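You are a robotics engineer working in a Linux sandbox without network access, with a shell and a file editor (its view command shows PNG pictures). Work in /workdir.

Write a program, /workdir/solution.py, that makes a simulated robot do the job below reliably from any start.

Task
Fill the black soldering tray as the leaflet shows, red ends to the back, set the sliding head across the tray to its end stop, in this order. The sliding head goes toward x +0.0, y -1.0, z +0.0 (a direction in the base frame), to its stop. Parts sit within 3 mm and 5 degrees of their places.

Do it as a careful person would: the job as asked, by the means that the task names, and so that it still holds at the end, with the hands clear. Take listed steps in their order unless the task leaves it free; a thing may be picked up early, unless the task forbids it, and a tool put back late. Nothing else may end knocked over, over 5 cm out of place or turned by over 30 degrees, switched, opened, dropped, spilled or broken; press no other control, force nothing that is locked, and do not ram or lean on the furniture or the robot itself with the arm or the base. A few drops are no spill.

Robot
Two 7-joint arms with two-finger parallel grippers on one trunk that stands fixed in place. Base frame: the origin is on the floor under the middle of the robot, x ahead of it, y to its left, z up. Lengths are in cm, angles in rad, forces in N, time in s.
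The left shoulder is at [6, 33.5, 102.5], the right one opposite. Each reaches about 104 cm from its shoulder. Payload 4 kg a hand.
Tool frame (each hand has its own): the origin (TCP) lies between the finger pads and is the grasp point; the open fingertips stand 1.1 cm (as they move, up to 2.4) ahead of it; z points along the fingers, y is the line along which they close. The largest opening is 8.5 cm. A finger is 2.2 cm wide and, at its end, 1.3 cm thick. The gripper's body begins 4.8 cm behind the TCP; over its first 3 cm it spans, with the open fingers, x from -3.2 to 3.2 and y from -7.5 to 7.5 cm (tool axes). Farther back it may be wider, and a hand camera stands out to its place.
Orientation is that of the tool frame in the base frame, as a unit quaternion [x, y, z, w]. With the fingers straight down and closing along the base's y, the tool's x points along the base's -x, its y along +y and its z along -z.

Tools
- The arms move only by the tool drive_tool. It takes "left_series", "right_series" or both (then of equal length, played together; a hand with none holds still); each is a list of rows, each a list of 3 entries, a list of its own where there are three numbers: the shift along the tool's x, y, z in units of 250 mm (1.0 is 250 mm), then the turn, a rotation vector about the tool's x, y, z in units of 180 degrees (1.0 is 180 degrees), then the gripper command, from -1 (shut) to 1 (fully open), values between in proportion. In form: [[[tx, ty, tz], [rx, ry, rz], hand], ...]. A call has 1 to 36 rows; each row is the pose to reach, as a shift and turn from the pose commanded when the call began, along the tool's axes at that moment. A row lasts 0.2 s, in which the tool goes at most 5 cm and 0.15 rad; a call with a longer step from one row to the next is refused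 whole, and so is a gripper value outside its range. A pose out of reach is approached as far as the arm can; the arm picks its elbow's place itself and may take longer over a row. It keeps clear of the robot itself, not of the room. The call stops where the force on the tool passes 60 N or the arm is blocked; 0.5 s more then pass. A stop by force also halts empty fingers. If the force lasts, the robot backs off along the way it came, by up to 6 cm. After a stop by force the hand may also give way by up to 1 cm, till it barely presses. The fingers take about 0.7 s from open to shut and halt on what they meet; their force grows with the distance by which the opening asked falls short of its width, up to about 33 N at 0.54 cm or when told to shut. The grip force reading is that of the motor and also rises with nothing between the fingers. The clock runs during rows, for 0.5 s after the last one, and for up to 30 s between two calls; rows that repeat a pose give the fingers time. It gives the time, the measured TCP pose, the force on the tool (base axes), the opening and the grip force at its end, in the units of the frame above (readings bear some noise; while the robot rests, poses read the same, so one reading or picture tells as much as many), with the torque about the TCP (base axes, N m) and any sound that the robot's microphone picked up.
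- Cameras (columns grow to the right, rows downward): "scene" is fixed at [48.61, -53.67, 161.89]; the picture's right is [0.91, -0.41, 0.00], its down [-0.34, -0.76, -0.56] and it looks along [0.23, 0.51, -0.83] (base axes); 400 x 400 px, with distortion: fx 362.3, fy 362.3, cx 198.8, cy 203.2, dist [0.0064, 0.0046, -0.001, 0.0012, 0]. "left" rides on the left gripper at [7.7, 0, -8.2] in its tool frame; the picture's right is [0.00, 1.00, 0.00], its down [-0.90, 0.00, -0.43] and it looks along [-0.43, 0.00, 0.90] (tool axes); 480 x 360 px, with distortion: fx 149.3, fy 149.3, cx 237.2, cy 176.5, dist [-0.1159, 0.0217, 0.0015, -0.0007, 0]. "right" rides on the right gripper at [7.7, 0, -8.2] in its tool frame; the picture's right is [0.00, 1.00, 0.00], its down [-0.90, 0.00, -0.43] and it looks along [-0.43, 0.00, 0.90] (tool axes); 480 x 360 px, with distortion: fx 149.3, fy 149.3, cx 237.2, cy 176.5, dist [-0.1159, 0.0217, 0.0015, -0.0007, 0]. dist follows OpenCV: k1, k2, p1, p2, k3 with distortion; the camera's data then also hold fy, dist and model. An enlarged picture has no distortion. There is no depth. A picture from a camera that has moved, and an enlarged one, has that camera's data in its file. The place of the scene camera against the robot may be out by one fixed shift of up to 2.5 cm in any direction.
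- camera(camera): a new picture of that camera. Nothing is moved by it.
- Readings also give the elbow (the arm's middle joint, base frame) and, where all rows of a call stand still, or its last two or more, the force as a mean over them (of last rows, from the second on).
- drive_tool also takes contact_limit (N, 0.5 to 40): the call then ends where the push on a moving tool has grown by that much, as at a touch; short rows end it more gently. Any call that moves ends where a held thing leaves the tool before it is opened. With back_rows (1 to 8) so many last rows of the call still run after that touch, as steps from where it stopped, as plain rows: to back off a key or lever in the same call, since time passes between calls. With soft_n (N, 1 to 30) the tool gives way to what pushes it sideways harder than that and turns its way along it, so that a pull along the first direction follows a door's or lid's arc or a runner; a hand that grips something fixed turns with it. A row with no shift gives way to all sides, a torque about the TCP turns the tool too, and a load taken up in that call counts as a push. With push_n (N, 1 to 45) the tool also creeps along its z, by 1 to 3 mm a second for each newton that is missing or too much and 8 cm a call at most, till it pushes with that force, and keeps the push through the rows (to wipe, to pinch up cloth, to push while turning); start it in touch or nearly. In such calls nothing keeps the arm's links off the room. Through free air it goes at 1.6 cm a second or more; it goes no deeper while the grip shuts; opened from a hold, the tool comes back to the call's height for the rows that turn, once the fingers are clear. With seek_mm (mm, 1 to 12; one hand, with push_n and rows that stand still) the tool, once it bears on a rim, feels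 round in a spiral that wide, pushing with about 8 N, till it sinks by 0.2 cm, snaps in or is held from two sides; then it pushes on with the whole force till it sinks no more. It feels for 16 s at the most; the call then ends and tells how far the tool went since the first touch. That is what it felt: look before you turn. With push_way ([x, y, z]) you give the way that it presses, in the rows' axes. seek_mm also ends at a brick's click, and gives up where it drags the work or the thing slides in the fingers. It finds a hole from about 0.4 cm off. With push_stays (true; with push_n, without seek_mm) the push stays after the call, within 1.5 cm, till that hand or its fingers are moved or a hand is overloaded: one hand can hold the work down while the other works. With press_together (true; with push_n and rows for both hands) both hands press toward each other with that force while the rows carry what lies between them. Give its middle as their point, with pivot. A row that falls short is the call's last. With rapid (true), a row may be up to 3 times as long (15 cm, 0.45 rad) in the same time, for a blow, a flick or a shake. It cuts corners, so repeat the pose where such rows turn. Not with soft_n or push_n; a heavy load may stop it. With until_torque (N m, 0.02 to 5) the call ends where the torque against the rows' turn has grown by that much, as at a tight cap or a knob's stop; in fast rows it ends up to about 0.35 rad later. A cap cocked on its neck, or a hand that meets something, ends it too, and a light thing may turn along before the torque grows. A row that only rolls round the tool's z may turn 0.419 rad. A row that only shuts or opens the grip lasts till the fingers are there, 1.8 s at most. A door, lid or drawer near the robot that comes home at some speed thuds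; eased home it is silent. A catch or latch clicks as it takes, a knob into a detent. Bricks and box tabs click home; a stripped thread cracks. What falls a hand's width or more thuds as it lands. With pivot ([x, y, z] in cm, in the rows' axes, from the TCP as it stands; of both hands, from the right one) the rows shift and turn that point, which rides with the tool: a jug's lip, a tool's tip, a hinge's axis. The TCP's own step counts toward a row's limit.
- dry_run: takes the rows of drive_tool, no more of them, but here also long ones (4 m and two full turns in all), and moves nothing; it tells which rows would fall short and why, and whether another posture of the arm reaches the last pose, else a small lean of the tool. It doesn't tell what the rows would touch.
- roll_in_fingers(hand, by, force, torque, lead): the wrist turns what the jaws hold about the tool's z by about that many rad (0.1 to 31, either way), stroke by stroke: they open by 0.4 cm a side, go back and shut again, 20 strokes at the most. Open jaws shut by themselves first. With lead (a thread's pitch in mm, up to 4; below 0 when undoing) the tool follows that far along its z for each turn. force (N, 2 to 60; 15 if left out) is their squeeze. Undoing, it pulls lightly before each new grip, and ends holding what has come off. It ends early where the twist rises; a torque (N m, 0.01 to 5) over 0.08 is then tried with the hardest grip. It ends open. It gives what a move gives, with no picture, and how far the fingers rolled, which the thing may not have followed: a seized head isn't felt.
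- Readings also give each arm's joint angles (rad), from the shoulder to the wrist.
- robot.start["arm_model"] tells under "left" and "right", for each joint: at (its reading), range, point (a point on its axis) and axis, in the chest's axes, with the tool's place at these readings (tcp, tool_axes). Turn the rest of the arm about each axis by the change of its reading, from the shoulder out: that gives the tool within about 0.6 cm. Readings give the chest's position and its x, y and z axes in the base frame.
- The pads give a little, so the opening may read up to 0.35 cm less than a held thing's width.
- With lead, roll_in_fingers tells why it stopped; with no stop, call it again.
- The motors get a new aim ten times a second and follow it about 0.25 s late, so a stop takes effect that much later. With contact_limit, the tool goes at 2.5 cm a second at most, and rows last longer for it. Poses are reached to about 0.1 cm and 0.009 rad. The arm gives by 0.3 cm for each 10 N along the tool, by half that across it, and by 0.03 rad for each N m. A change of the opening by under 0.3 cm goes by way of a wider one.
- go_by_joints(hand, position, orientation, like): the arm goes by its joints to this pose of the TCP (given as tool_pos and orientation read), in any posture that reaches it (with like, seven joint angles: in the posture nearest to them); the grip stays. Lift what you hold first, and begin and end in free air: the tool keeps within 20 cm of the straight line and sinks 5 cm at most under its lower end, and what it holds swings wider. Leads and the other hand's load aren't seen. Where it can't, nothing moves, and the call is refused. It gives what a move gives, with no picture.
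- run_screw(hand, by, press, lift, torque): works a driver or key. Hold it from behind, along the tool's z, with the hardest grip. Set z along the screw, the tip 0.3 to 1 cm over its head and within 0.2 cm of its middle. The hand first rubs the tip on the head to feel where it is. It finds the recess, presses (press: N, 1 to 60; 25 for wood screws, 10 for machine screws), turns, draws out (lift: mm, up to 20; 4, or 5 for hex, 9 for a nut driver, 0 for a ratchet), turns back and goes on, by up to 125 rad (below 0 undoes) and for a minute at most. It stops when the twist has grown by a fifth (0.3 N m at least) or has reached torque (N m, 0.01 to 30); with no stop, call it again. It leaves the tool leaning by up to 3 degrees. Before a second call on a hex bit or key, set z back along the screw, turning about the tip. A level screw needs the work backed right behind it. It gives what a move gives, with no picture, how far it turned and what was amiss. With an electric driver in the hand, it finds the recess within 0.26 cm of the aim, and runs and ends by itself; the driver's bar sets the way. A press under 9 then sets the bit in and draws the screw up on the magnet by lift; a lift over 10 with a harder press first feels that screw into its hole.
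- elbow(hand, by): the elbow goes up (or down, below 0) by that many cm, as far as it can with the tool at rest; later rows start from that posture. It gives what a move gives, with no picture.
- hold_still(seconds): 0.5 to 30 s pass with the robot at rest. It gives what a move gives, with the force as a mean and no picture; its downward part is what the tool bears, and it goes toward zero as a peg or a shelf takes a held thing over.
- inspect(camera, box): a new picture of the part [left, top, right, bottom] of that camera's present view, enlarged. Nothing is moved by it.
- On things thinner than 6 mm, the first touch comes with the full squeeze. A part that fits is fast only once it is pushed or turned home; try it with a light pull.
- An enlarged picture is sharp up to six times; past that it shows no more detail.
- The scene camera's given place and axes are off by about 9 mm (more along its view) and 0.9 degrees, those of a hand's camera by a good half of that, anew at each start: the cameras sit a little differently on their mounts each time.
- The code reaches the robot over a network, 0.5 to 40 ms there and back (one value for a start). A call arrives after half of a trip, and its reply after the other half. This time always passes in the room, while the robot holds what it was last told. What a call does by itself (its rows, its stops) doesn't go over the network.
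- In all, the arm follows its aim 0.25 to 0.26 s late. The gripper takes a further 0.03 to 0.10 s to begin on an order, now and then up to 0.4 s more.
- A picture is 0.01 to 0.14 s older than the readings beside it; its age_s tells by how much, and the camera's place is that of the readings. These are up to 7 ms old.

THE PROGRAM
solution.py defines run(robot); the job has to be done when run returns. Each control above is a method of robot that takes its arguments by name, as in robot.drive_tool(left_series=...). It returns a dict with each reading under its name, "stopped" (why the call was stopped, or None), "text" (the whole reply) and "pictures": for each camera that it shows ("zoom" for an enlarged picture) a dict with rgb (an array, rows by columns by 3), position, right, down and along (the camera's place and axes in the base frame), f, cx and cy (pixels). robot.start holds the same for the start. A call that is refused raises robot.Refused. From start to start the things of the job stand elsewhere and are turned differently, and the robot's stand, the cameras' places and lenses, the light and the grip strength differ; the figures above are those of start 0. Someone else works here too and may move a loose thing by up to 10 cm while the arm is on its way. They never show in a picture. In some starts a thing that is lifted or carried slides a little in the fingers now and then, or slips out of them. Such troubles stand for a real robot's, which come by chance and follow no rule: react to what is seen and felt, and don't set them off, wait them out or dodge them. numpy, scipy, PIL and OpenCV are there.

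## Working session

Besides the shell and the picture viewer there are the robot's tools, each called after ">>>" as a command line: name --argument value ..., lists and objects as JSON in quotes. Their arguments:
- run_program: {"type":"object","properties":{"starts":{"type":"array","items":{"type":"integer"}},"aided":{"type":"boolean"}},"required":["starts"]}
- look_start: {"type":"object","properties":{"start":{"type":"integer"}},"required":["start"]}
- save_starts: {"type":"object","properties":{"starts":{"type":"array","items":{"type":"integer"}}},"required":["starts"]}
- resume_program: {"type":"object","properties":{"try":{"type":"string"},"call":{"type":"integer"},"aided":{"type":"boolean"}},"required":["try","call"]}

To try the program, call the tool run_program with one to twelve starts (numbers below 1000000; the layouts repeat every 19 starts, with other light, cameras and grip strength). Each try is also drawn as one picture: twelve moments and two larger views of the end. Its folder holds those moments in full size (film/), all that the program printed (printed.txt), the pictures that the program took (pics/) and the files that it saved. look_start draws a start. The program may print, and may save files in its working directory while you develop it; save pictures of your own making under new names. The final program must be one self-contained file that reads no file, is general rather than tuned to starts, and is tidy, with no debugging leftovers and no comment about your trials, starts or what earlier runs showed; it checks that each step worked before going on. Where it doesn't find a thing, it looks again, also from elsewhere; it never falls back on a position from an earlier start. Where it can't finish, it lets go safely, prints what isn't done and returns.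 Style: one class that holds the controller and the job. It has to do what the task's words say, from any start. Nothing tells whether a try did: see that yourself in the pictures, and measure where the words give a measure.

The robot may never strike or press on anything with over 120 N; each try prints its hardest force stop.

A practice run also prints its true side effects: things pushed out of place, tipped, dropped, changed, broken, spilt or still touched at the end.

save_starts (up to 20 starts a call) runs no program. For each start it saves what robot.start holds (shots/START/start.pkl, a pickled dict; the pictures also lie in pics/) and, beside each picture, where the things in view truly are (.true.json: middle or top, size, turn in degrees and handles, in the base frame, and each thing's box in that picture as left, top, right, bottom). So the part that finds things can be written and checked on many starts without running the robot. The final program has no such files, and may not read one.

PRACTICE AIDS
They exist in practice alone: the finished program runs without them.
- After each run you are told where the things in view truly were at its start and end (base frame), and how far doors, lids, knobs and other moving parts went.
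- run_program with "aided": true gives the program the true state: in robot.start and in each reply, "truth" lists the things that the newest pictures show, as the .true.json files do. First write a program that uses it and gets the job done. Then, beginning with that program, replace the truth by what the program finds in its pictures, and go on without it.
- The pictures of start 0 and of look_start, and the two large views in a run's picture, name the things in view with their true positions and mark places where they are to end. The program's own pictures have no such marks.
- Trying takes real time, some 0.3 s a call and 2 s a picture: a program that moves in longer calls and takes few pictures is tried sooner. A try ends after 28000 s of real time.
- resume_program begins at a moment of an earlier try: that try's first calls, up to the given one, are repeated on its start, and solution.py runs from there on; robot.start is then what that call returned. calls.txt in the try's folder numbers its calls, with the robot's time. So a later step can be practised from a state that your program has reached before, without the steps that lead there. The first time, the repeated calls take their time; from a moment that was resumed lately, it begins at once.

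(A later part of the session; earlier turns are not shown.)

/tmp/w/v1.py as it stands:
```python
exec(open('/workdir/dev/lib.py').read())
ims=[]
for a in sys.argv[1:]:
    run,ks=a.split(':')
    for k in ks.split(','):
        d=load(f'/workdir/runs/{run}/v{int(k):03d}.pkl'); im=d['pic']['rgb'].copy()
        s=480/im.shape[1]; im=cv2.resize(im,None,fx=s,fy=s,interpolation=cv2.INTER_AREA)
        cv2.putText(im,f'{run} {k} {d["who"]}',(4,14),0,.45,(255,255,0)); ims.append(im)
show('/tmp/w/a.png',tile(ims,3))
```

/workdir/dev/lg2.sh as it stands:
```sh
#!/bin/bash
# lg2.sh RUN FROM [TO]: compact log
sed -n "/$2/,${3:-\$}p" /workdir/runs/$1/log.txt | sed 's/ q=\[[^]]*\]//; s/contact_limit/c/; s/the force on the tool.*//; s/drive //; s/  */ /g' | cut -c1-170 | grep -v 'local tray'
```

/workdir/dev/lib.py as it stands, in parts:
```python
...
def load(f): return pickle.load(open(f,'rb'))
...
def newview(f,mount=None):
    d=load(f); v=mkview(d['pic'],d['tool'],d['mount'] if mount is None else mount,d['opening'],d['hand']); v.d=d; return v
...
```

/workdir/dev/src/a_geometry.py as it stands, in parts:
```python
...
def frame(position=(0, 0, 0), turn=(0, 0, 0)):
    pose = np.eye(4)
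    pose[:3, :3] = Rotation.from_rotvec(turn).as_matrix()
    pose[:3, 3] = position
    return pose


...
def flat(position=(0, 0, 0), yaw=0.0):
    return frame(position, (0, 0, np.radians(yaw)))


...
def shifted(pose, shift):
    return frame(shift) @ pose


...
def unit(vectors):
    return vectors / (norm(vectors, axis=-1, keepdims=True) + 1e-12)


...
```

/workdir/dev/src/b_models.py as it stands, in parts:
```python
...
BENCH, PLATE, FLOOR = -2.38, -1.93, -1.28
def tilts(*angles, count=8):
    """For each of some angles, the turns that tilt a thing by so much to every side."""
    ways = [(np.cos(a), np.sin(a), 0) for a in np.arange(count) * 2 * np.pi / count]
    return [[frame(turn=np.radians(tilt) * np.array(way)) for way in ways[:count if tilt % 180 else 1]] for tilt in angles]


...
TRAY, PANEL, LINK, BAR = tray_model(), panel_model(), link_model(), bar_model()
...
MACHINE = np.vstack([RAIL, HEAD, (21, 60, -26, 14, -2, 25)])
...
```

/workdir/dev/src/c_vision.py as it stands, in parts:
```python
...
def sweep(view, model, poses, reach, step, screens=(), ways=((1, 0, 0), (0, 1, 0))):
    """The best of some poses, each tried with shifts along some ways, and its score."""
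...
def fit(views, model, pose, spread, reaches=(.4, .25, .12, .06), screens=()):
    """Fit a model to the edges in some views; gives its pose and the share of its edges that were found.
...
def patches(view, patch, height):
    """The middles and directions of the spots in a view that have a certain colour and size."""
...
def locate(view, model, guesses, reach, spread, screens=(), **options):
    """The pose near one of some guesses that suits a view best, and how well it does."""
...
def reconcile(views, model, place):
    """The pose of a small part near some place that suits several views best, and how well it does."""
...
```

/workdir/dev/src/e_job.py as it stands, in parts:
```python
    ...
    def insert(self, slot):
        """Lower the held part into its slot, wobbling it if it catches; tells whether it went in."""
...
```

```bash
cd /workdir; cat > /tmp/w/hue2.py <<'E'
exec(open('/workdir/dev/lib.py').read())
from multiprocessing import Pool
def one(run):
    out=[]
    for f in sorted(glob.glob(run+'/v*.pkl')):
        d=load(f)
        if d['who'] not in('survey','sight','examine'): continue
        v=newview(f); H=d['tray'][2,3]+BENCH+1.3
        A=[p for p,_ in patches(v,LINK.patch,H)]
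        B=[p for p,_ in patches(v,Record(**vars(LINK.patch)|dict(hues=(12,35))),H)]
        for p in A:
            if all(norm(p-q)>.5 for q in B): out.append(('lost',f[-22:],d['who'],p.round(1)))
        for p in B:
            if all(norm(p-q)>.5 for q in A): out.append(('new',f[-22:],d['who'],p.round(1)))
    return out
runs=sorted(glob.glob('/workdir/runs/03[123]_*'))
for out in Pool(2).map(one,runs):
    for o in out:
        if not(abs(o[3][0]-65.6)<1 and abs(abs(o[3][1]+1)-20)<4): print(*o)
E
python3 /tmp/w/hue2.py
cat > /tmp/w/ex0.py <<'E'
exec(open('/workdir/dev/lib.py').read())
sets=[]
for run in sorted(glob.glob('/workdir/runs/0[23]*_*')):
    cur=[]
    for f in sorted(glob.glob(run+'/v*.pkl')):
        d=load(f)
        if d['who']=='examine' and (not cur or norm(cur[0][1]-d['point'])<1e-6) and len(cur)<3: cur.append((f,d['point']))
        else:
            if cur: sets.append([c[0] for c in cur])
            cur=[(f,d['point'])] if d['who']=='examine' else []
pickle.dump(sets,open('/tmp/w/sets.pkl','wb'))
for s in sets:
    d=load(s[0]); t=None
    if d['truth']:
        near=[t for t in d['truth'] if 'link' in t['name']]
        if near: t=min(near,key=lambda t:norm(np.array(t['centre'])-d['point'])); t=(t['centre'],t.get('yaw'),t.get('tilt'))
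    print(s[0][14:],len(s),d['point'].round(1),t)
E
python3 /tmp/w/ex0.py
```

```text
lost ns/031_start3/v146.pkl survey [ 62.8 -48.3  75.4]
lost ns/031_start3/v152.pkl sight [64.3  7.8 75.4]
lost ns/031_start3/v152.pkl sight [64.3  1.3 75.4]
lost ns/031_start3/v152.pkl sight [64.2 -5.3 75.4]
lost ns/031_start3/v152.pkl sight [ 64.2 -11.7  75.4]
lost ns/031_start6/v043.pkl survey [ 62.3 -48.1  75.2]
lost ns/031_start6/v069.pkl survey [ 63.1 -48.7  75.2]
lost ns/031_start6/v198.pkl sight [ 63.5 -48.6  75.2]
lost s/032_start38/v083.pkl survey [ 62.  -49.   75.3]
lost s/032_start38/v090.pkl survey [ 62.5 -48.3  75.3]
lost s/032_start40/v085.pkl sight [ 63.9 -48.4  75.2]
lost s/032_start45/v020.pkl survey [76.5 -4.4 75.3]
lost s/032_start45/v020.pkl survey [55.  22.6 75.3]
lost s/032_start45/v063.pkl survey [71.1 55.6 75.3]
lost s/032_start45/v099.pkl survey [ 62.5 -48.1  75.3]
lost s/032_start45/v102.pkl sight [ 62.6 -48.7  75.3]
lost s/032_start45/v103.pkl survey [ 62.7 -48.   75.3]
lost s/032_start49/v080.pkl survey [ 63.1 -48.5  75.2]
lost s/032_start49/v086.pkl sight [ 63.  -49.   75.2]
lost s/032_start50/v061.pkl survey [70.7 55.3 75.2]
lost s/032_start50/v088.pkl survey [ 62.9 -48.6  75.2]
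lost s/032_start53/v062.pkl survey [60.8 32.1 75.2]
lost s/032_start53/v094.pkl survey [ 62.5 -48.3  75.2]
lost s/032_start53/v098.pkl survey [ 62.3 -47.8  75.2]
lost s/032_start54/v086.pkl survey [ 62.4 -48.2  75.3]
lost s/032_start54/v089.pkl sight [ 61.4 -49.5  75.3]
lost s/032_start54/v092.pkl sight [ 61.5 -48.6  75.3]
lost /033_start100/v131.pkl survey [ 62.7 -48.2  75.2]
lost /033_start100/v147.pkl survey [64.6  1.6 75.2]
lost /033_start100/v154.pkl survey [ 62.4 -48.2  75.2]
lost /033_start100/v185.pkl survey [ 62.3 -48.2  75.2]
lost /033_start100/v216.pkl survey [ 62.7 -48.7  75.2]
lost /033_start100/v218.pkl survey [ 62.3 -48.2  75.2]
lost /033_start100/v244.pkl survey [ 62.6 -48.1  75.2]
lost /033_start100/v257.pkl survey [64.7  1.4 75.2]
lost /033_start100/v263.pkl survey [ 62.3 -48.1  75.2]
lost /033_start100/v292.pkl survey [64.7  1.5 75.2]
lost /033_start100/v297.pkl survey [ 62.7 -48.7  75.2]
lost /033_start100/v299.pkl survey [ 62.3 -48.   75.2]
lost /033_start100/v301.pkl survey [ 62.7 -48.6  75.2]
lost /033_start100/v331.pkl survey [ 62.7 -48.1  75.2]
lost /033_start100/v353.pkl survey [64.8  1.4 75.2]
lost /033_start100/v359.pkl survey [ 62.5 -48.   75.2]
lost /033_start100/v397.pkl survey [ 62.9 -48.6  75.2]
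lost /033_start100/v399.pkl survey [ 62.4 -48.2  75.2]
lost /033_start101/v077.pkl survey [ 62.6 -48.4  75.2]
lost /033_start102/v090.pkl survey [ 62.8 -48.6  75.3]
lost /033_start102/v093.pkl sight [ 62.6 -47.5  75.3]
lost /033_start103/v077.pkl survey [ 62.6 -48.   75.2]
lost /033_start104/v086.pkl survey [ 62.3 -48.6  75.2]
lost /033_start105/v082.pkl survey [ 62.5 -48.3  75.4]
lost /033_start106/v061.pkl survey [71.2 55.  75.3]
lost /033_start106/v082.pkl survey [ 62.7 -48.8  75.3]
lost /033_start107/v104.pkl survey [ 62.8 -48.6  75.2]
lost /033_start107/v128.pkl survey [ 62.6 -48.3  75.2]
lost /033_start108/v062.pkl survey [76.2 54.2 75.4]
lost /033_start109/v062.pkl survey [70.7 55.4 75.2]
lost /033_start109/v081.pkl survey [ 62.6 -48.2  75.2]
lost /033_start110/v088.pkl survey [ 62.7 -48.1  75.3]
lost /033_start111/v059.pkl survey [70.  35.9 75.2]
028_start0/v028.pkl 3 [62.1 29.7 75. ] ([62.3, 29.8, 74.7], 9.0, 90)
029_start7/v081.pkl 2 [86.9 33.4 74.7] ([86.9, 33.3, 74.7], -6.0, 113)
029_start7/v085.pkl 2 [86.8 33.3 75. ] ([86.9, 33.3, 74.7], -6.0, 113)
029_start7/v089.pkl 2 [86.7 33.3 74.9] ([86.9, 33.3, 74.7], -6.0, 113)
029_start7/v096.pkl 2 [87.  33.2 74.9] ([86.9, 33.3, 74.7], -6.0, 113)
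029_start7/v098.pkl 3 [70.7 55.  75.3] ([86.9, 33.3, 74.7], -6.0, 113)
029_start7/v103.pkl 2 [86.7 33.3 74.9] ([86.9, 33.3, 74.7], -6.0, 113)
029_start7/v107.pkl 2 [86.7 33.3 75. ] ([86.9, 33.3, 74.7], -6.0, 113)
029_start7/v113.pkl 2 [87.  33.5 75.5] ([86.9, 33.3, 74.7], -6.0, 113)
029_start7/v115.pkl 3 [70.9 55.  75.4] ([86.9, 33.3, 74.7], -6.0, 113)
029_start7/v120.pkl 2 [86.7 33.3 74.9] ([86.9, 33.3, 74.7], -6.0, 113)
029_start7/v124.pkl 2 [86.6 33.4 74.9] ([86.9, 33.3, 74.7], -6.0, 113)
029_start7/v129.pkl 2 [87.  33.5 75.1] ([86.9, 33.3, 74.7], -6.0, 113)
029_start7/v133.pkl 2 [86.6 33.3 74.9] ([86.9, 33.3, 74.7], -6.0, 113)
029_start7/v137.pkl 2 [86.7 33.3 74.9] ([86.9, 33.3, 74.7], -6.0, 113)
029_start7/v142.pkl 2 [86.8 33.4 74.8] ([86.9, 33.3, 74.7], -6.0, 113)
029_start7/v146.pkl 2 [86.6 33.3 74.8] ([86.9, 33.3, 74.7], -6.0, 113)
030_start3/v074.pkl 3 [60.2 30.6 75.2] ([60.4, 30.6, 74.7], 151.0, 90)
030_start3/v086.pkl 3 [58.8 10.2 75. ] ([58.8, 10.2, 74.9], 7.0, 109)
030_start3/v089.pkl 3 [59.2 36.9 75.1] ([59.3, 37.0, 74.7], 131.0, 90)
031_start3/v073.pkl 3 [62.7 29.7 75. ] ([62.8, 29.7, 74.7], 32.0, 113)
031_start3/v082.pkl 3 [60.7  5.8 75. ] ([60.7, 5.8, 74.7], 47.0, 90)
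031_start3/v112.pkl 3 [63.5 33.5 74.9] ([63.4, 33.5, 74.7], -28.0, 113)
031_start3/v118.pkl 3 [66.1 32.2 74.1] ([66.1, 32.1, 74.7], 122.0, 113)
031_start3/v132.pkl 3 [59.9 37.2 75.5] ([60.0, 37.5, 74.7], 109.0, 90)
031_start6/v100.pkl 3 [60.8 17.2 74.5] ([60.8, 17.0, 74.7], -68.0, 113)
031_start6/v109.pkl 3 [61.6 14.6 74.8] ([61.7, 14.6, 74.7], 93.0, 180)
031_start6/v115.pkl 3 [62.1 14.5 74.8] ([62.0, 14.6, 74.7], 92.0, 180)
031_start6/v121.pkl 3 [61.9 14.6 74.9] None
031_start6/v127.pkl 3 [62.  14.5 74.7] ([62.0, 14.6, 74.7], 92.0, 180)
031_start6/v133.pkl 3 [61.9 14.8 74.7] None
031_start6/v140.pkl 3 [61.5 14.5 74.6] None
031_start6/v146.pkl 3 [61.7 14.5 74.6] ([61.8, 14.5, 74.7], 107.0, 180)
031_start6/v152.pkl 3 [61.6 14.6 74.7] None
031_start6/v158.pkl 3 [59.8 15.  74.7] ([59.8, 15.1, 74.7], 51.0, 113)
031_start6/v168.pkl 3 [67.2 35.5 75. ] ([67.5, 35.6, 74.7], 117.0, 90)
032_start45/v082.pkl 3 [69.1 33.7 75. ] ([69.1, 33.8, 74.7], 125.0, 90)
032_start45/v086.pkl 3 [69.  33.7 74.6] ([69.1, 33.8, 74.7], 125.0, 90)
032_start53/v066.pkl 3 [60.1 32.  73.6] ([60.7, 32.1, 74.7], 20.0, 0)
032_start55/v073.pkl 3 [50.1 12.3 74.6] ([50.2, 12.2, 74.7], 168.0, 180)
032_start55/v087.pkl 3 [64.5 32.  74.9] ([64.5, 31.9, 74.7], 150.0, 113)
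032_start55/v091.pkl 3 [64.3 31.8 74.4] ([64.5, 31.9, 74.7], 150.0, 113)
032_start55/v095.pkl 3 [64.3 31.8 74.4] ([64.5, 31.9, 74.7], 150.0, 113)
032_start55/v099.pkl 3 [64.3 31.8 74.4] ([64.5, 31.9, 74.7], 150.0, 113)
032_start55/v103.pkl 3 [64.4 31.7 74.3] ([64.5, 31.9, 74.7], 150.0, 113)
032_start55/v107.pkl 3 [64.3 31.8 74.3] ([64.5, 31.9, 74.7], 150.0, 113)
032_start55/v111.pkl 3 [64.3 31.7 74.4] ([64.5, 31.9, 74.7], 150.0, 113)
033_start100/v064.pkl 3 [61.5 20.6 74.9] None
033_start100/v087.pkl 3 [61.3 21.5 75.1] None
033_start100/v092.pkl 3 [61.4 21.2 75.3] None
033_start100/v098.pkl 3 [61.5 21.3 75.1] None
033_start100/v107.pkl 3 [ 65.6 -19.   75.3] None
033_start100/v110.pkl 3 [ 65.6 -22.   75.2] None
033_start100/v117.pkl 3 [ 65.7 -21.9  76.4] None
033_start100/v127.pkl 3 [61.4 21.4 75. ] None
033_start100/v135.pkl 3 [61.3 21.4 75.2] None
033_start100/v140.pkl 3 [61.2 21.5 75.1] None
033_start100/v159.pkl 3 [61.  21.6 75.3] None
033_start100/v163.pkl 3 [61.4 21.4 74.9] None
033_start100/v168.pkl 3 [61.2 21.5 75.3] None
033_start100/v189.pkl 3 [61.1 21.5 75.3] None
033_start100/v194.pkl 3 [61.5 21.5 74.9] None
033_start100/v199.pkl 3 [61.3 21.4 75.1] None
033_start100/v204.pkl 3 [61.4 21.2 74.9] None
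033_start100/v222.pkl 3 [61.2 21.5 75.1] None
033_start100/v228.pkl 3 [61.3 21.4 75.1] None
033_start100/v233.pkl 3 [61.4 21.3 75. ] None
033_start100/v248.pkl 3 [61.2 21.5 75.2] None
033_start100/v267.pkl 3 [61.3 21.6 75.3] None
033_start100/v274.pkl 3 [61.3 21.2 75. ] None
033_start100/v279.pkl 3 [61.5 21.2 74.9] None
033_start100/v288.pkl 3 [ 65.7 -20.3  76.1] None
033_start100/v305.pkl 3 [61.5 21.2 75. ] None
033_start100/v310.pkl 3 [61.3 21.4 75.1] None
033_start100/v315.pkl 3 [61.2 21.6 75.2] None
033_start100/v324.pkl 3 [61.8 21.8 75.4] None
033_start100/v336.pkl 3 [61.3 21.3 75. ] None
033_start100/v341.pkl 3 [61.2 21.2 75.3] None
033_start100/v346.pkl 3 [61.3 21.6 75.1] None
033_start100/v366.pkl 3 [61.2 21.6 75.3] None
033_start100/v377.pkl 3 [ 65.9 -18.5  77.4] None
033_start100/v389.pkl 3 [61.5 21.2 75. ] None
033_start100/v394.pkl 3 [61.3 21.4 75.1] None
033_start100/v403.pkl 3 [61.2 21.5 75.2] None
033_start107/v075.pkl 3 [69.7  7.2 77.3] None
033_start107/v078.pkl 3 [58.3 14.2 75.3] None
033_start107/v095.pkl 3 [58.5 12.9 75.2] None
033_start107/v099.pkl 3 [58.6 13.  75. ] None
033_start108/v059.pkl 3 [64.8 36.  73.6] None
033_start111/v071.pkl 3 [61.  15.4 74.9] None
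033_start111/v077.pkl 3 [64.6 31.9 74.7] None
```

```bash
cd /workdir; python3 /tmp/w/v1.py 032_start53:62,63 033_start111:59 032_start55:87,88,89 032_start53:66,67,68 033_start108:59,60,61; grep -E 'EXAMINE|identify link' runs/032_start55/log.txt | cut -c1-120
```

```text
# identify link 0.986 [73.377 37.767 74.856 -0.011 -0.01   3.063]
# identify link 0.97 [70.702 32.97  74.831  0.006  0.004 -2.804]
# identify link 0.969 [67.305 29.444 74.491 -0.002 -0.002 -3.112]
# identify link 0.943 [88.105 25.294 74.913  0.015  0.025 -3.115]
# identify link 0.688 [83.383 22.483 75.293 -0.057  0.505 -1.48 ]
# EXAMINE 0 0 [83.383 22.483 75.293] tilt 0.0
# identify link 1.0 [79.498 29.973 74.641  0.018 -0.006 -2.731]
# identify link 0.481 [ 70.218 -10.706  76.123  -2.15    1.809   0.282]
# identify link 0.962 [50.103 12.269 74.569  0.335  3.097 -0.022]
# EXAMINE 0.974 3 [50.11  12.241 74.693] tilt 178.797
# identify link 0.0 [84.182 23.286 75.29   0.     0.     0.507]
# identify link 0.872 [64.525 31.965 74.859  0.625  2.346  1.507]
# EXAMINE 0.946 3 [64.414 31.966 74.762] tilt 114.138
# EXAMINE 0.946 3 [64.479 31.955 74.822] tilt 114.511
# EXAMINE 0.973 3 [64.429 31.951 74.741] tilt 114.372
# EXAMINE 0.946 3 [64.471 31.953 74.77 ] tilt 114.608
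# EXAMINE 0.928 3 [64.445 31.963 74.753] tilt 114.497
# EXAMINE 0.98 3 [64.436 31.968 74.728] tilt 114.181
# EXAMINE 0.953 3 [64.472 31.954 74.74 ] tilt 114.355
# identify link 0.895 [64.121 35.353 74.636 -0.    -0.011  2.619]
```

View /tmp/w/a.png

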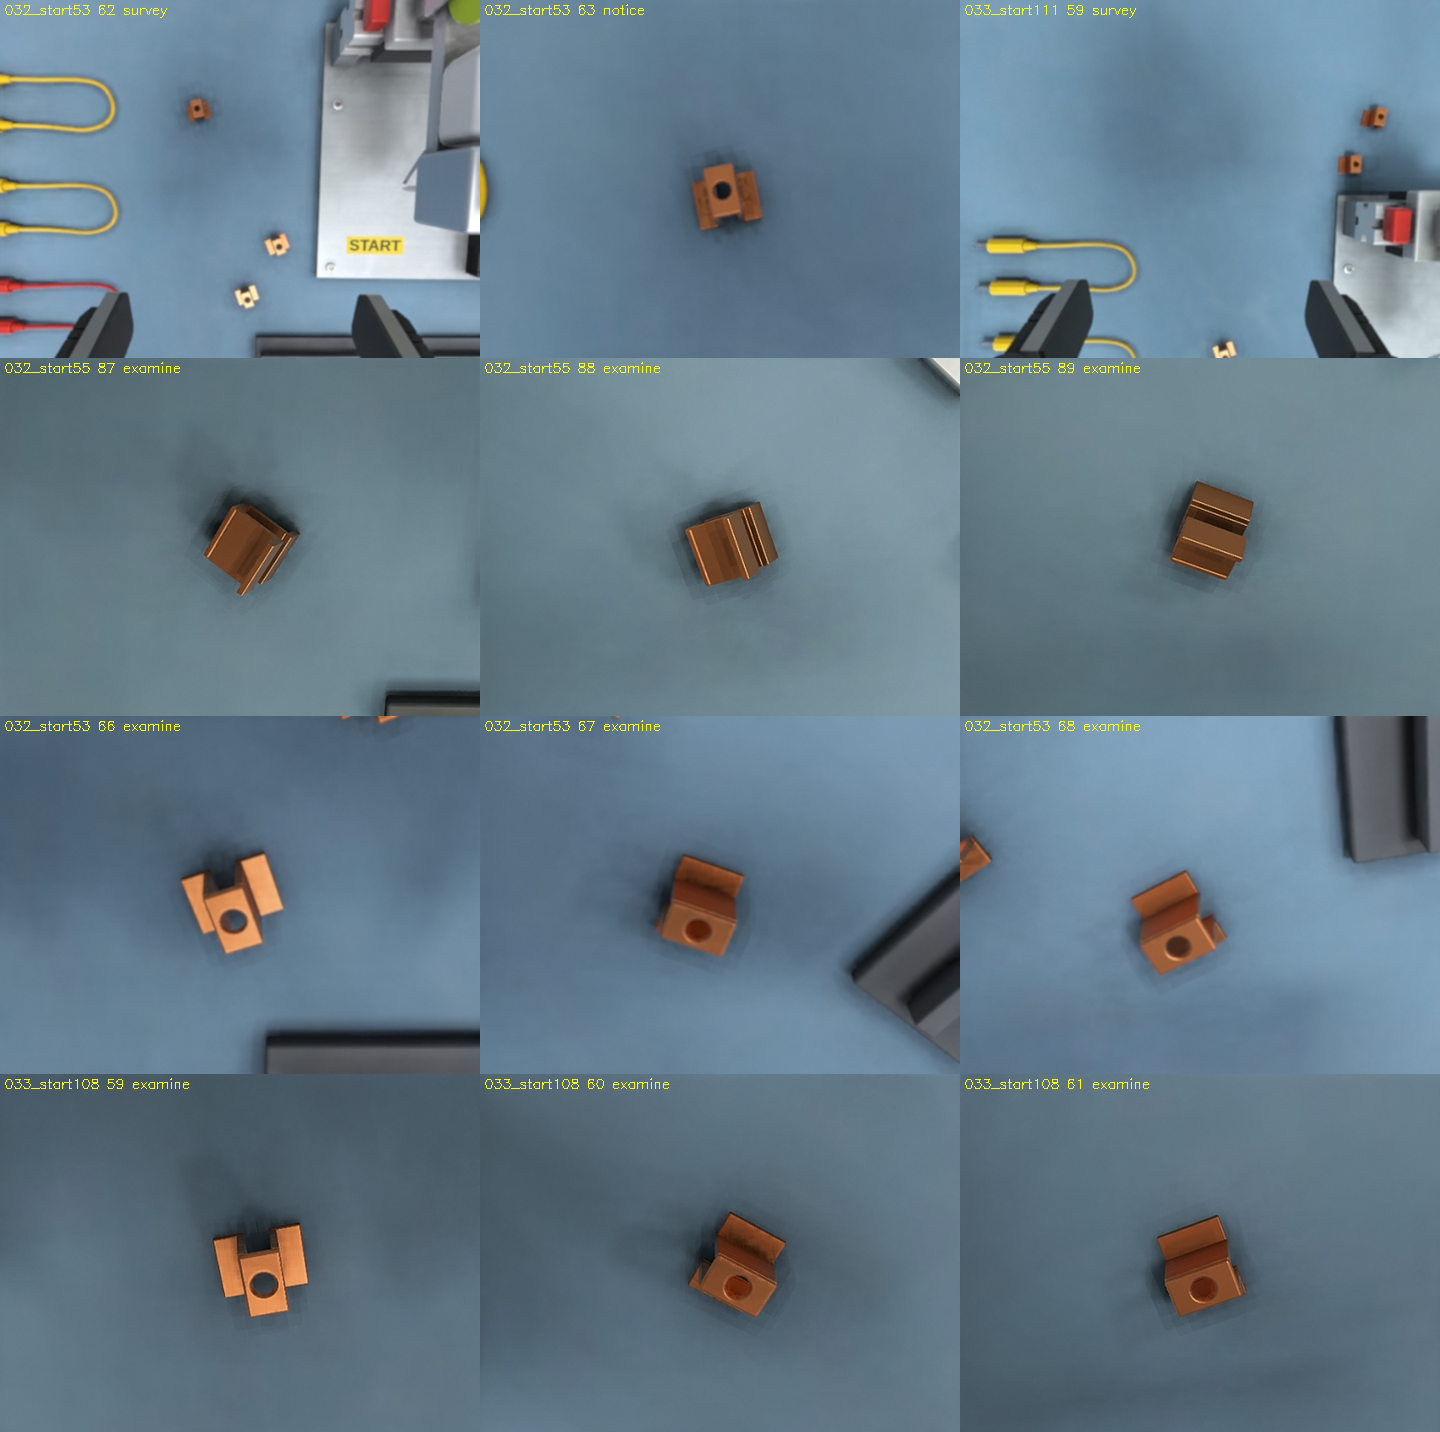

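```bash
cd /workdir; dev/lg2.sh 032_start55 'look 86' '/look 115/' | grep -E '^#' | cut -c1-150; echo; dev/lg2.sh 033_start107 'FILL 11' '/FILL 8/' | grep -E '^#|stopped|g=[23]' | cut -c1-150 | head -70
```

```text
# identify link 0.872 [64.525 31.965 74.859 0.625 2.346 1.507]
# EXAMINE 0.946 3 [64.414 31.966 74.762] tilt 114.138
# PLAN left link [64.414 31.966 74.762] cost 15.785 room 0.9 att [-22. 13. 60.] 1.4 2.6 [0. 0. 4.2]
# sight 0.394 [ 0.047 0.067 0.071 -0.068 -0.015 0. ]
# resight 0.857 [ 0.068 -0.424 -0.026 1.264 0. 0.017]
# room now 3.0 stretch 85.653
# EXAMINE 0.946 3 [64.479 31.955 74.822] tilt 114.511
# PLAN left link [64.479 31.955 74.822] cost 15.822 room 0.9 att [-22. 13. 60.] 1.4 2.6 [-0. -0. 4.2]
# sight 0.397 [ 0.057 -0.126 0.004 -0.08 -0.006 -0.007]
# resight 0.958 [ 0.082 -0.471 -0.027 1.307 0.006 0.026]
# room now 3.0 stretch 86.458
# EXAMINE 0.973 3 [64.429 31.951 74.741] tilt 114.372
# PLAN left link [64.429 31.951 74.741] cost 15.809 room 0.9 att [-22. 13. 60.] 1.4 2.6 [-0. -0. 4.2]
# sight 0.397 [-0.037 0.006 0.022 -0.079 -0.003 -0.007]
# resight 0.878 [-0.022 -0.418 -0.046 1.267 -0.003 0.01 ]
# room now 3.0 stretch 85.924
# EXAMINE 0.946 3 [64.471 31.953 74.77 ] tilt 114.608
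# PLAN left link [64.471 31.953 74.77 ] cost 15.83 room 0.9 att [-22. 13. 60.] 1.4 2.6 [-0. 0. 4.2]
# sight 0.386 [-0.033 -0.058 0.023 -0.08 -0.009 -0. ]
# resight 0.857 [-0.018 -0.502 -0.049 1.262 -0.006 0.014]
# room now 3.0 stretch 86.052
# EXAMINE 0.928 3 [64.445 31.963 74.753] tilt 114.497
# PLAN left link [64.445 31.963 74.753] cost 15.822 room 0.9 att [-22. 13. 60.] 1.4 2.6 [ 0. -0. 4.2]
# sight 0.386 [ 0.016 -0.066 0.027 -0.075 -0.008 0.007]
# resight 0.918 [ 0.038 -0.481 -0.03 1.291 0.005 0.022]
# room now 3.0 stretch 86.389
# EXAMINE 0.98 3 [64.436 31.968 74.728] tilt 114.181
# PLAN left link [64.436 31.968 74.728] cost 15.791 room 0.9 att [-22. 12. 60.] 1.4 2.6 [0. 0. 4.2]
# sight 0.417 [-0.063 -0.002 -0.033 -0.083 -0.013 -0.016]
# resight 0.898 [-0.048 -0.407 -0.104 1.262 -0.014 0.012]
# room now 3.0 stretch 85.769
# EXAMINE 0.953 3 [64.472 31.954 74.74 ] tilt 114.355
# PLAN left link [64.472 31.954 74.74 ] cost 15.806 room 0.9 att [-22. 12. 60.] 1.4 2.6 [-0. 0. 4.2]
# sight 0.794 [ 0.047 0.013 0.041 -0.085 -0.006 -0.006]
# room now 3.0 stretch 64.418
# approach left 0.002
# ASIDE [64.504 36. 75.226] tilt 39.305 att [ 43. -25. 60.]

# FILL 11 link call 263 t 614.7
# PLAN left link [89.445 24.395 74.657] cost 11.648 room 0.9 att [ -0. -22. -0.] None 8.5 [0. 0. 4.2]
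# sight 1.0 [ 0.185 -0.29 -0.066 0.001 -0.002 0.002]
# room now 0.883 stretch 72.024
 [268] t=644.2 l n=18 p=[89.44, 27.82, 78.63] F=[0.6, -0.1, 0.2] w=8.53 g=0.2 {'c': 4, 'soft_n': 30} stopped in row 6 (left hand): 
 [269] t=645.3 l n=15 p=[89.45, 27.8, 78.56] F=[-0.9, 1.3, 0.0] w=8.53 g=0.0 {'c': 4, 'soft_n': 30} stopped in row 3 (left hand): 
# approach left 3.043
# MISHAP a link could not be gripped
# PLAN left link [89.125 24.522 74.59 ] cost 11.746 room 0.9 att [ -8. -23. -20.] None 8.5 [0. 0. 4.2]
# sight 0.813 [ 0.053 0.097 -0.054 -0.003 -0.009 -0.006]
# room now 1.259 stretch 72.71
# approach left -0.005
# PLAN left link [90.09 26.951 74.576] cost 8.514 room 0.9 att [-33. -23. -55.] 1.4 2.6 [0. 0. 4.2]
# sight 1.0 [-0.22 0.143 0.084 -0.007 -0.007 -0.033]
# room now 1.987 stretch 73.685
# PLAN left link [90.351 26.962 74.607] cost 8.839 room 0.9 att [-42. -28. -56.] 1.4 2.6 [0. 0. 4.2]
# sight 1.0 [-0.111 -0.037 0.126 -0.003 -0.007 -0.003]
# room now 2.102 stretch 72.444
# approach left -0.003
# ASIDE [75.617 32.006 74.589] tilt 0.005 att [-43. -25. -60.]
 [296] t=708.8 l n=27 p=[75.05, 32.92, 76.51] F=[0.9, 0.0, 0.2] w=1.39 g=43.9 {'c': 3, 'soft_n': 30} stopped in row 23 (left hand): 
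 [297] t=709.9 l n=7 p=[75.05, 32.92, 76.51] F=[-0.6, -0.9, 1.5] w=1.39 g=44.0 {'c': 3, 'soft_n': 30} stopped in row 3 (left hand): 
# PLAN left link [58.24 14.443 74.742] cost 26.368 room 0.9 att [-21. 8. -60.] 0.84 2.6 [0. 0. 4.2]
# sight 0.986 [-0.254 0.026 -0.133 -0.004 -0.164 -0.085]
# room now 3.0 stretch 56.227
 [303] t=732.5 l n=20 p=[58.44, 15.34, 77.49] F=[-0.5, -0.6, 1.4] w=2.6 g=0.1 {'c': 4, 'soft_n': 30} stopped in row 20 (left hand): 
 [304] t=733.6 l n=2 p=[58.41, 15.35, 77.51] F=[-0.3, 0.8, 0.4] w=2.6 g=0.1 {'c': 4, 'soft_n': 30} stopped in row 2 (left hand): 
# approach left 0.382
 [305] t=734.7 l n=1 p=[58.48, 15.43, 77.74] F=[0.0, 0.3, 3.9] w=0.0 g=34.1 
# MISHAP a link could not be gripped
# identify link 0.877 [58.492 12.942 75.234 -1.117 0.32 1.22 ]
# EXAMINE 0.71 3 [58.432 13.195 74.805] tilt 105.926
# PLAN left link [58.432 13.195 74.805] cost 22.898 room 0.9 att [-20. -20. 76.] 0.84 2.7 [-0. -0. 4.2]
# sight 0.446 [-0.137 -0.007 -0.266 -0.013 -0.178 -0.047]
# resight 0.753 [-0.156 -0.034 -0.262 1.713 -0.065 2.384]
# room now -0.237 stretch 95.099
# EXAMINE 0.835 3 [58.472 13.019 74.968] tilt 89.825
# PLAN right link [58.472 13.019 74.968] cost 13.779 room 0.9 att [ -5. -1. 103.] 0.84 2.0 [ 0. -0. 4.2]
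# sight 0.947 [ 0.034 -0.011 0.07 -0.029 0.099 0.02 ]
# room now 2.529 stretch 73.916
# PLAN right link [58.458 13.088 74.932] cost 13.795 room 0.9 att [ -5. -1. 105.] 0.84 2.0 [0. 0. 4.2]
# sight 0.904 [-0.03 0.033 -0.071 0.003 0.004 -0.001]
# room now 2.494 stretch 71.954
 [333] t=875.3 r n=18 p=[58.35, 13.82, 77.86] F=[0.0, -0.3, 0.6] w=2.0 g=0.0 {'c': 4, 'soft_n': 30} stopped in row 16 (right hand): 
 [334] t=876.4 r n=6 p=[58.3, 13.78, 77.88] F=[-0.5, -0.5, 0.8] w=2.0 g=0.0 {'c': 4, 'soft_n': 30} stopped in row 3 (right hand): 
# approach left 1.09
# ASIDE [ 64.464 -35.969 74.876] tilt 40.36 att [50. -0. 90.]
 [338] t=889.0 r n=27 p=[64.35, -37.94, 77.25] F=[-1.1, 0.3, 0.5] w=0.72 g=44.1 {'c': 3, 'soft_n': 30} stopped in row 21 (right hand): 
 [339] t=889.9 r n=8 p=[64.4, -37.95, 77.26] F=[-0.2, 1.0, 0.8] w=0.72 g=43.5 {'c': 3, 'soft_n': 30} stopped in row 3 (right hand): 
# identify link 1.0 [ 64.898 -36.687 74.347 -0.001 0.004 2.023]
# identify link 0.419 [ 63.098 -48.985 75.155 -0.43 -1.592 2.19 ]
# PLAN right link [ 64.93 -36.671 74.529] cost 2.755 room 0.9 att [ 27. 13. 116.] 0.84 2.0 [0. 0. 4.2]
# sight 0.845 [ 0.035 0.039 0.154 0.001 -0.004 -0.002]
# room now 3.0 stretch 68.282
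# approach left 0.014
# hold 0.821 [-0.093 -0.015 -0.008 -0. 0.061 -0. ] [-0.565 0.015 2.273]
# hold 0.684 [-0.007 0.033 -0.006 -0. 0.027 0.001] [-0.574 -0.018 2.275]
# wide hold 0.861 [-0.101 0.027 -0.673 -0.001 0.106 -0. ]
# hold 0.833 [-0.006 0.001 0.007 -0. 0.001 -0.001] [-1.021 -0.013 2.77 ]
# INSERT link wobble 0.0 left -0.002
# SEATED link 0.841 0.111 [-0.063 -0.026 0.053 -0.019 0.01 0.004]
# SEATED link 0.173 0.323 [-0.127 -0.181 0.05 -0.029 -0.016 -0.071]
# SEATED link 0.258 0.223 [-0.006 -0.199 0.011 -0.028 0.013 -0. ]
# SEATED link 0.339 0.246 [-0.013 -0.237 -0.008 0.008 0.009 -0.003]
# SEATED link 0.667 0.104 [ 0.042 -0.065 0.029 -0.021 0.013 0. ]
# SEATED link 0.684 0.085 [ 0.017 -0.03 0.065 -0.001 0.011 -0.017]
# SEATED link 0.0 0.0 [ 0. -0. 0. 0. 0. -0.]
# SEATED link 0.806 0.094 [-0.048 -0.025 0.033 -0.004 -0.007 -0.023]
# FILL 8 link call 373 t 955.1
```

```bash
cd /workdir; cat > /tmp/w/rec.py <<'E'
exec(open('/workdir/dev/lib.py').read())
def moved(view, shift):
    return Record(**vars(view) | {"world": view.world @ frame(shift), "eye": view.eye - shift})

def meeting(views, places):
    rays = [unit(place - view.eye) for view, place in zip(views, places)]
    weights = [np.eye(3) - .97 * np.outer(ray, ray) for ray in rays]
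    return np.linalg.solve(sum(weights), sum(w @ place for w, place in zip(weights, places)))

TILTS=sum(tilts(0,180,22,45,68,90,113,135,158),[])
def reconcile2(views, model, place, top=10):
    guesses = [flat(place, yaw) @ rest for yaw, rest in product(range(0,180,15), TILTS)]
    ways = [inv(view.world)[:3, :2].T for view in views]
    scores=[sum(sweep(view, model, [guess], 1.2, .15, ways=way)[1] for view,way in zip(views,ways)) for guess in guesses]
    best = (frame(place), 0); allq=[]
    for k in np.argsort(scores)[::-1][:top]:
        pose=guesses[k]
        for reaches in ((.3,.2),(.2,.12),(.12,.06)):
            places=[sweep(view, model, [pose], 1.2, .08, ways=way)[0][:3,3] for view,way in zip(views,ways)]
            middle=meeting(views,places)
            pose=shifted(pose,middle-pose[:3,3])
            pose,quality=fit([moved(view,p-middle) for view,p in zip(views,places)],model,pose,(.3,.3,.3,.2,.2,.2),reaches)
        finds = [locate(view, model, [pose], .5, (.3, .3, .3, .03, .03, .03)) for view in views]
        quality = np.mean([find[1] for find in finds]); allq.append(quality)
        if quality>best[1]: best=(pose,quality)
    return (*best,np.round(allq,2))
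def one(s):
    vs=[newview(f) for f in s]; d=vs[0].d
    for v in vs: v.screens.append((d['tray'],MACHINE))
    t=time.process_time(); P,q,al=reconcile2(vs,LINK,d['point']); t=time.process_time()-t
    out=f"{s[0][14:]} new q={q:.2f} {P[:3,3].round(1)} tilt {np.degrees(np.arccos(P[2,2])):.0f} x^ {np.degrees(np.arccos(abs(P[2,0]))):.0f} t={t:.0f} {al}"
    if OLD:
        t=time.process_time(); P,q=reconcile(vs,LINK,d['point']); t=time.process_time()-t
        out+=f" | old q={q:.2f} {P[:3,3].round(1)} tilt {np.degrees(np.arccos(P[2,2])):.0f} t={t:.0f}"
    return out
OLD=len(sys.argv)>2
if __name__=='__main__':
    from multiprocessing import Pool
    sets=load('/tmp/w/sets.pkl'); sel=eval(sys.argv[1])
    for o in Pool(2).imap(one,sel): print(o,flush=True)
E
OMP_NUM_THREADS=1 python3 /tmp/w/rec.py '[s for s in sets if "033" in s[0]][:8]+sets[-7:]' old
```

```text
033_start100/v064.pkl new q=0.98 [61.6 20.7 74.8] tilt 125 x^ 35 t=13 [0.98 0.98 0.45 0.45 0.98 0.98 0.98 0.38 0.41 0.41] | old q=0.98 [61.6 20.7 74.9] tilt 126 t=17
033_start100/v087.pkl new q=0.86 [61.4 21.5 74.9] tilt 100 x^ 24 t=13 [0.53 0.52 0.86 0.49 0.52 0.46 0.44 0.45 0.86 0.45] | old q=0.50 [61.4 21.4 75. ] tilt 83 t=16
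033_start100/v092.pkl new q=0.86 [61.4 21.4 74.8] tilt 100 x^ 24 t=15 [0.41 0.4  0.41 0.46 0.46 0.86 0.49 0.45 0.42 0.34] | old q=0.55 [61.5 21.5 75. ] tilt 21 t=20
033_start100/v098.pkl new q=0.86 [61.3 21.5 74.8] tilt 99 x^ 23 t=15 [0.42 0.41 0.44 0.86 0.42 0.49 0.47 0.41 0.86 0.4 ] | old q=0.57 [61.3 21.5 75. ] tilt 20 t=20
033_start100/v107.pkl new q=0.72 [ 65.6 -19.3  75.1] tilt 93 x^ 80 t=14 [0.62 0.72 0.63 0.56 0.58 0.65 0.46 0.53 0.65 0.6 ] | old q=0.72 [ 65.5 -19.7  74.7] tilt 56 t=25
033_start100/v110.pkl new q=0.70 [ 65.6 -22.3  74.9] tilt 140 x^ 78 t=14 [0.7  0.57 0.63 0.56 0.67 0.67 0.65 0.62 0.63 0.63] | old q=0.75 [ 65.6 -22.3  75.2] tilt 133 t=24
033_start100/v117.pkl new q=0.71 [ 65.6 -22.7  75. ] tilt 132 x^ 78 t=21 [0.7  0.63 0.66 0.63 0.68 0.66 0.59 0.71 0.65 0.66] | old q=0.79 [ 65.7 -22.2  75.4] tilt 131 t=27
033_start100/v127.pkl new q=0.87 [61.3 21.5 74.9] tilt 99 x^ 22 t=22 [0.87 0.54 0.54 0.49 0.43 0.43 0.87 0.42 0.55 0.45] | old q=0.57 [61.4 21.5 75. ] tilt 20 t=26
033_start107/v075.pkl new q=0.69 [70.4  7.2 77.2] tilt 1 x^ 90 t=19 [0.54 0.47 0.53 0.69 0.56 0.45 0.37 0.41 0.43 0.49] | old q=0.71 [70.4  7.2 77.2] tilt 1 t=17
033_start107/v078.pkl new q=0.87 [58.3 14.3 74.9] tilt 100 x^ 22 t=17 [0.44 0.44 0.36 0.4  0.26 0.41 0.41 0.4  0.87 0.86] | old q=0.74 [58.2 14.4 74.7] tilt 109 t=16
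033_start107/v095.pkl new q=0.87 [58.4 13.2 74.9] tilt 100 x^ 21 t=15 [0.85 0.35 0.37 0.83 0.37 0.33 0.87 0.39 0.84 0.44] | old q=0.71 [58.4 13.2 74.8] tilt 106 t=19
033_start107/v099.pkl new q=0.89 [58.5 13.  75.1] tilt 97 x^ 17 t=15 [0.83 0.48 0.89 0.51 0.25 0.38 0.39 0.83 0.46 0.84] | old q=0.83 [58.5 13.  75. ] tilt 90 t=18
033_start108/v059.pkl new q=0.95 [64.9 35.7 75. ] tilt 1 x^ 90 t=16 [0.95 0.93 0.6  0.63 0.56 0.58 0.57 0.59 0.48 0.55] | old q=0.96 [64.8 35.7 74.9] tilt 1 t=18
033_start111/v071.pkl new q=0.94 [60.9 15.6 74.6] tilt 179 x^ 89 t=16 [0.93 0.93 0.91 0.58 0.54 0.94 0.91 0.91 0.91 0.94] | old q=0.94 [60.9 15.6 74.7] tilt 179 t=17
033_start111/v077.pkl new q=0.95 [64.5 32.  74.3] tilt 115 x^ 88 t=13 [0.95 0.68 0.72 0.73 0.9  0.65 0.69 0.7  0.73 0.61] | old q=0.95 [64.5 32.  74.4] tilt 113 t=17
```

```bash
cd /workdir; cp -r dev/src /tmp/w/src_033; cat /tmp/w/ed.py; python3 - <<'E'
import sys; sys.path.insert(0,'/tmp/w')
from ed import *
import inspect
print(inspect.signature(sub), inspect.signature(between))
E
```

```text
import sys
def sub(f,a,b,n=1):
    p='/workdir/dev/src/'+f; s=open(p).read()
    assert s.count(a)>=1,(f,a)
    assert n!=1 or s.count(a)==1,(f,a,s.count(a))
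    open(p,'w').write(s.replace(a,b))
def between(f,a,b,new):
    p='/workdir/dev/src/'+f; s=open(p).read()
    i=s.index(a); j=s.index(b,i) if b else len(s)
    open(p,'w').write(s[:i]+new+s[j:])
(f, a, b, n=1) (f, a, b, new)
```

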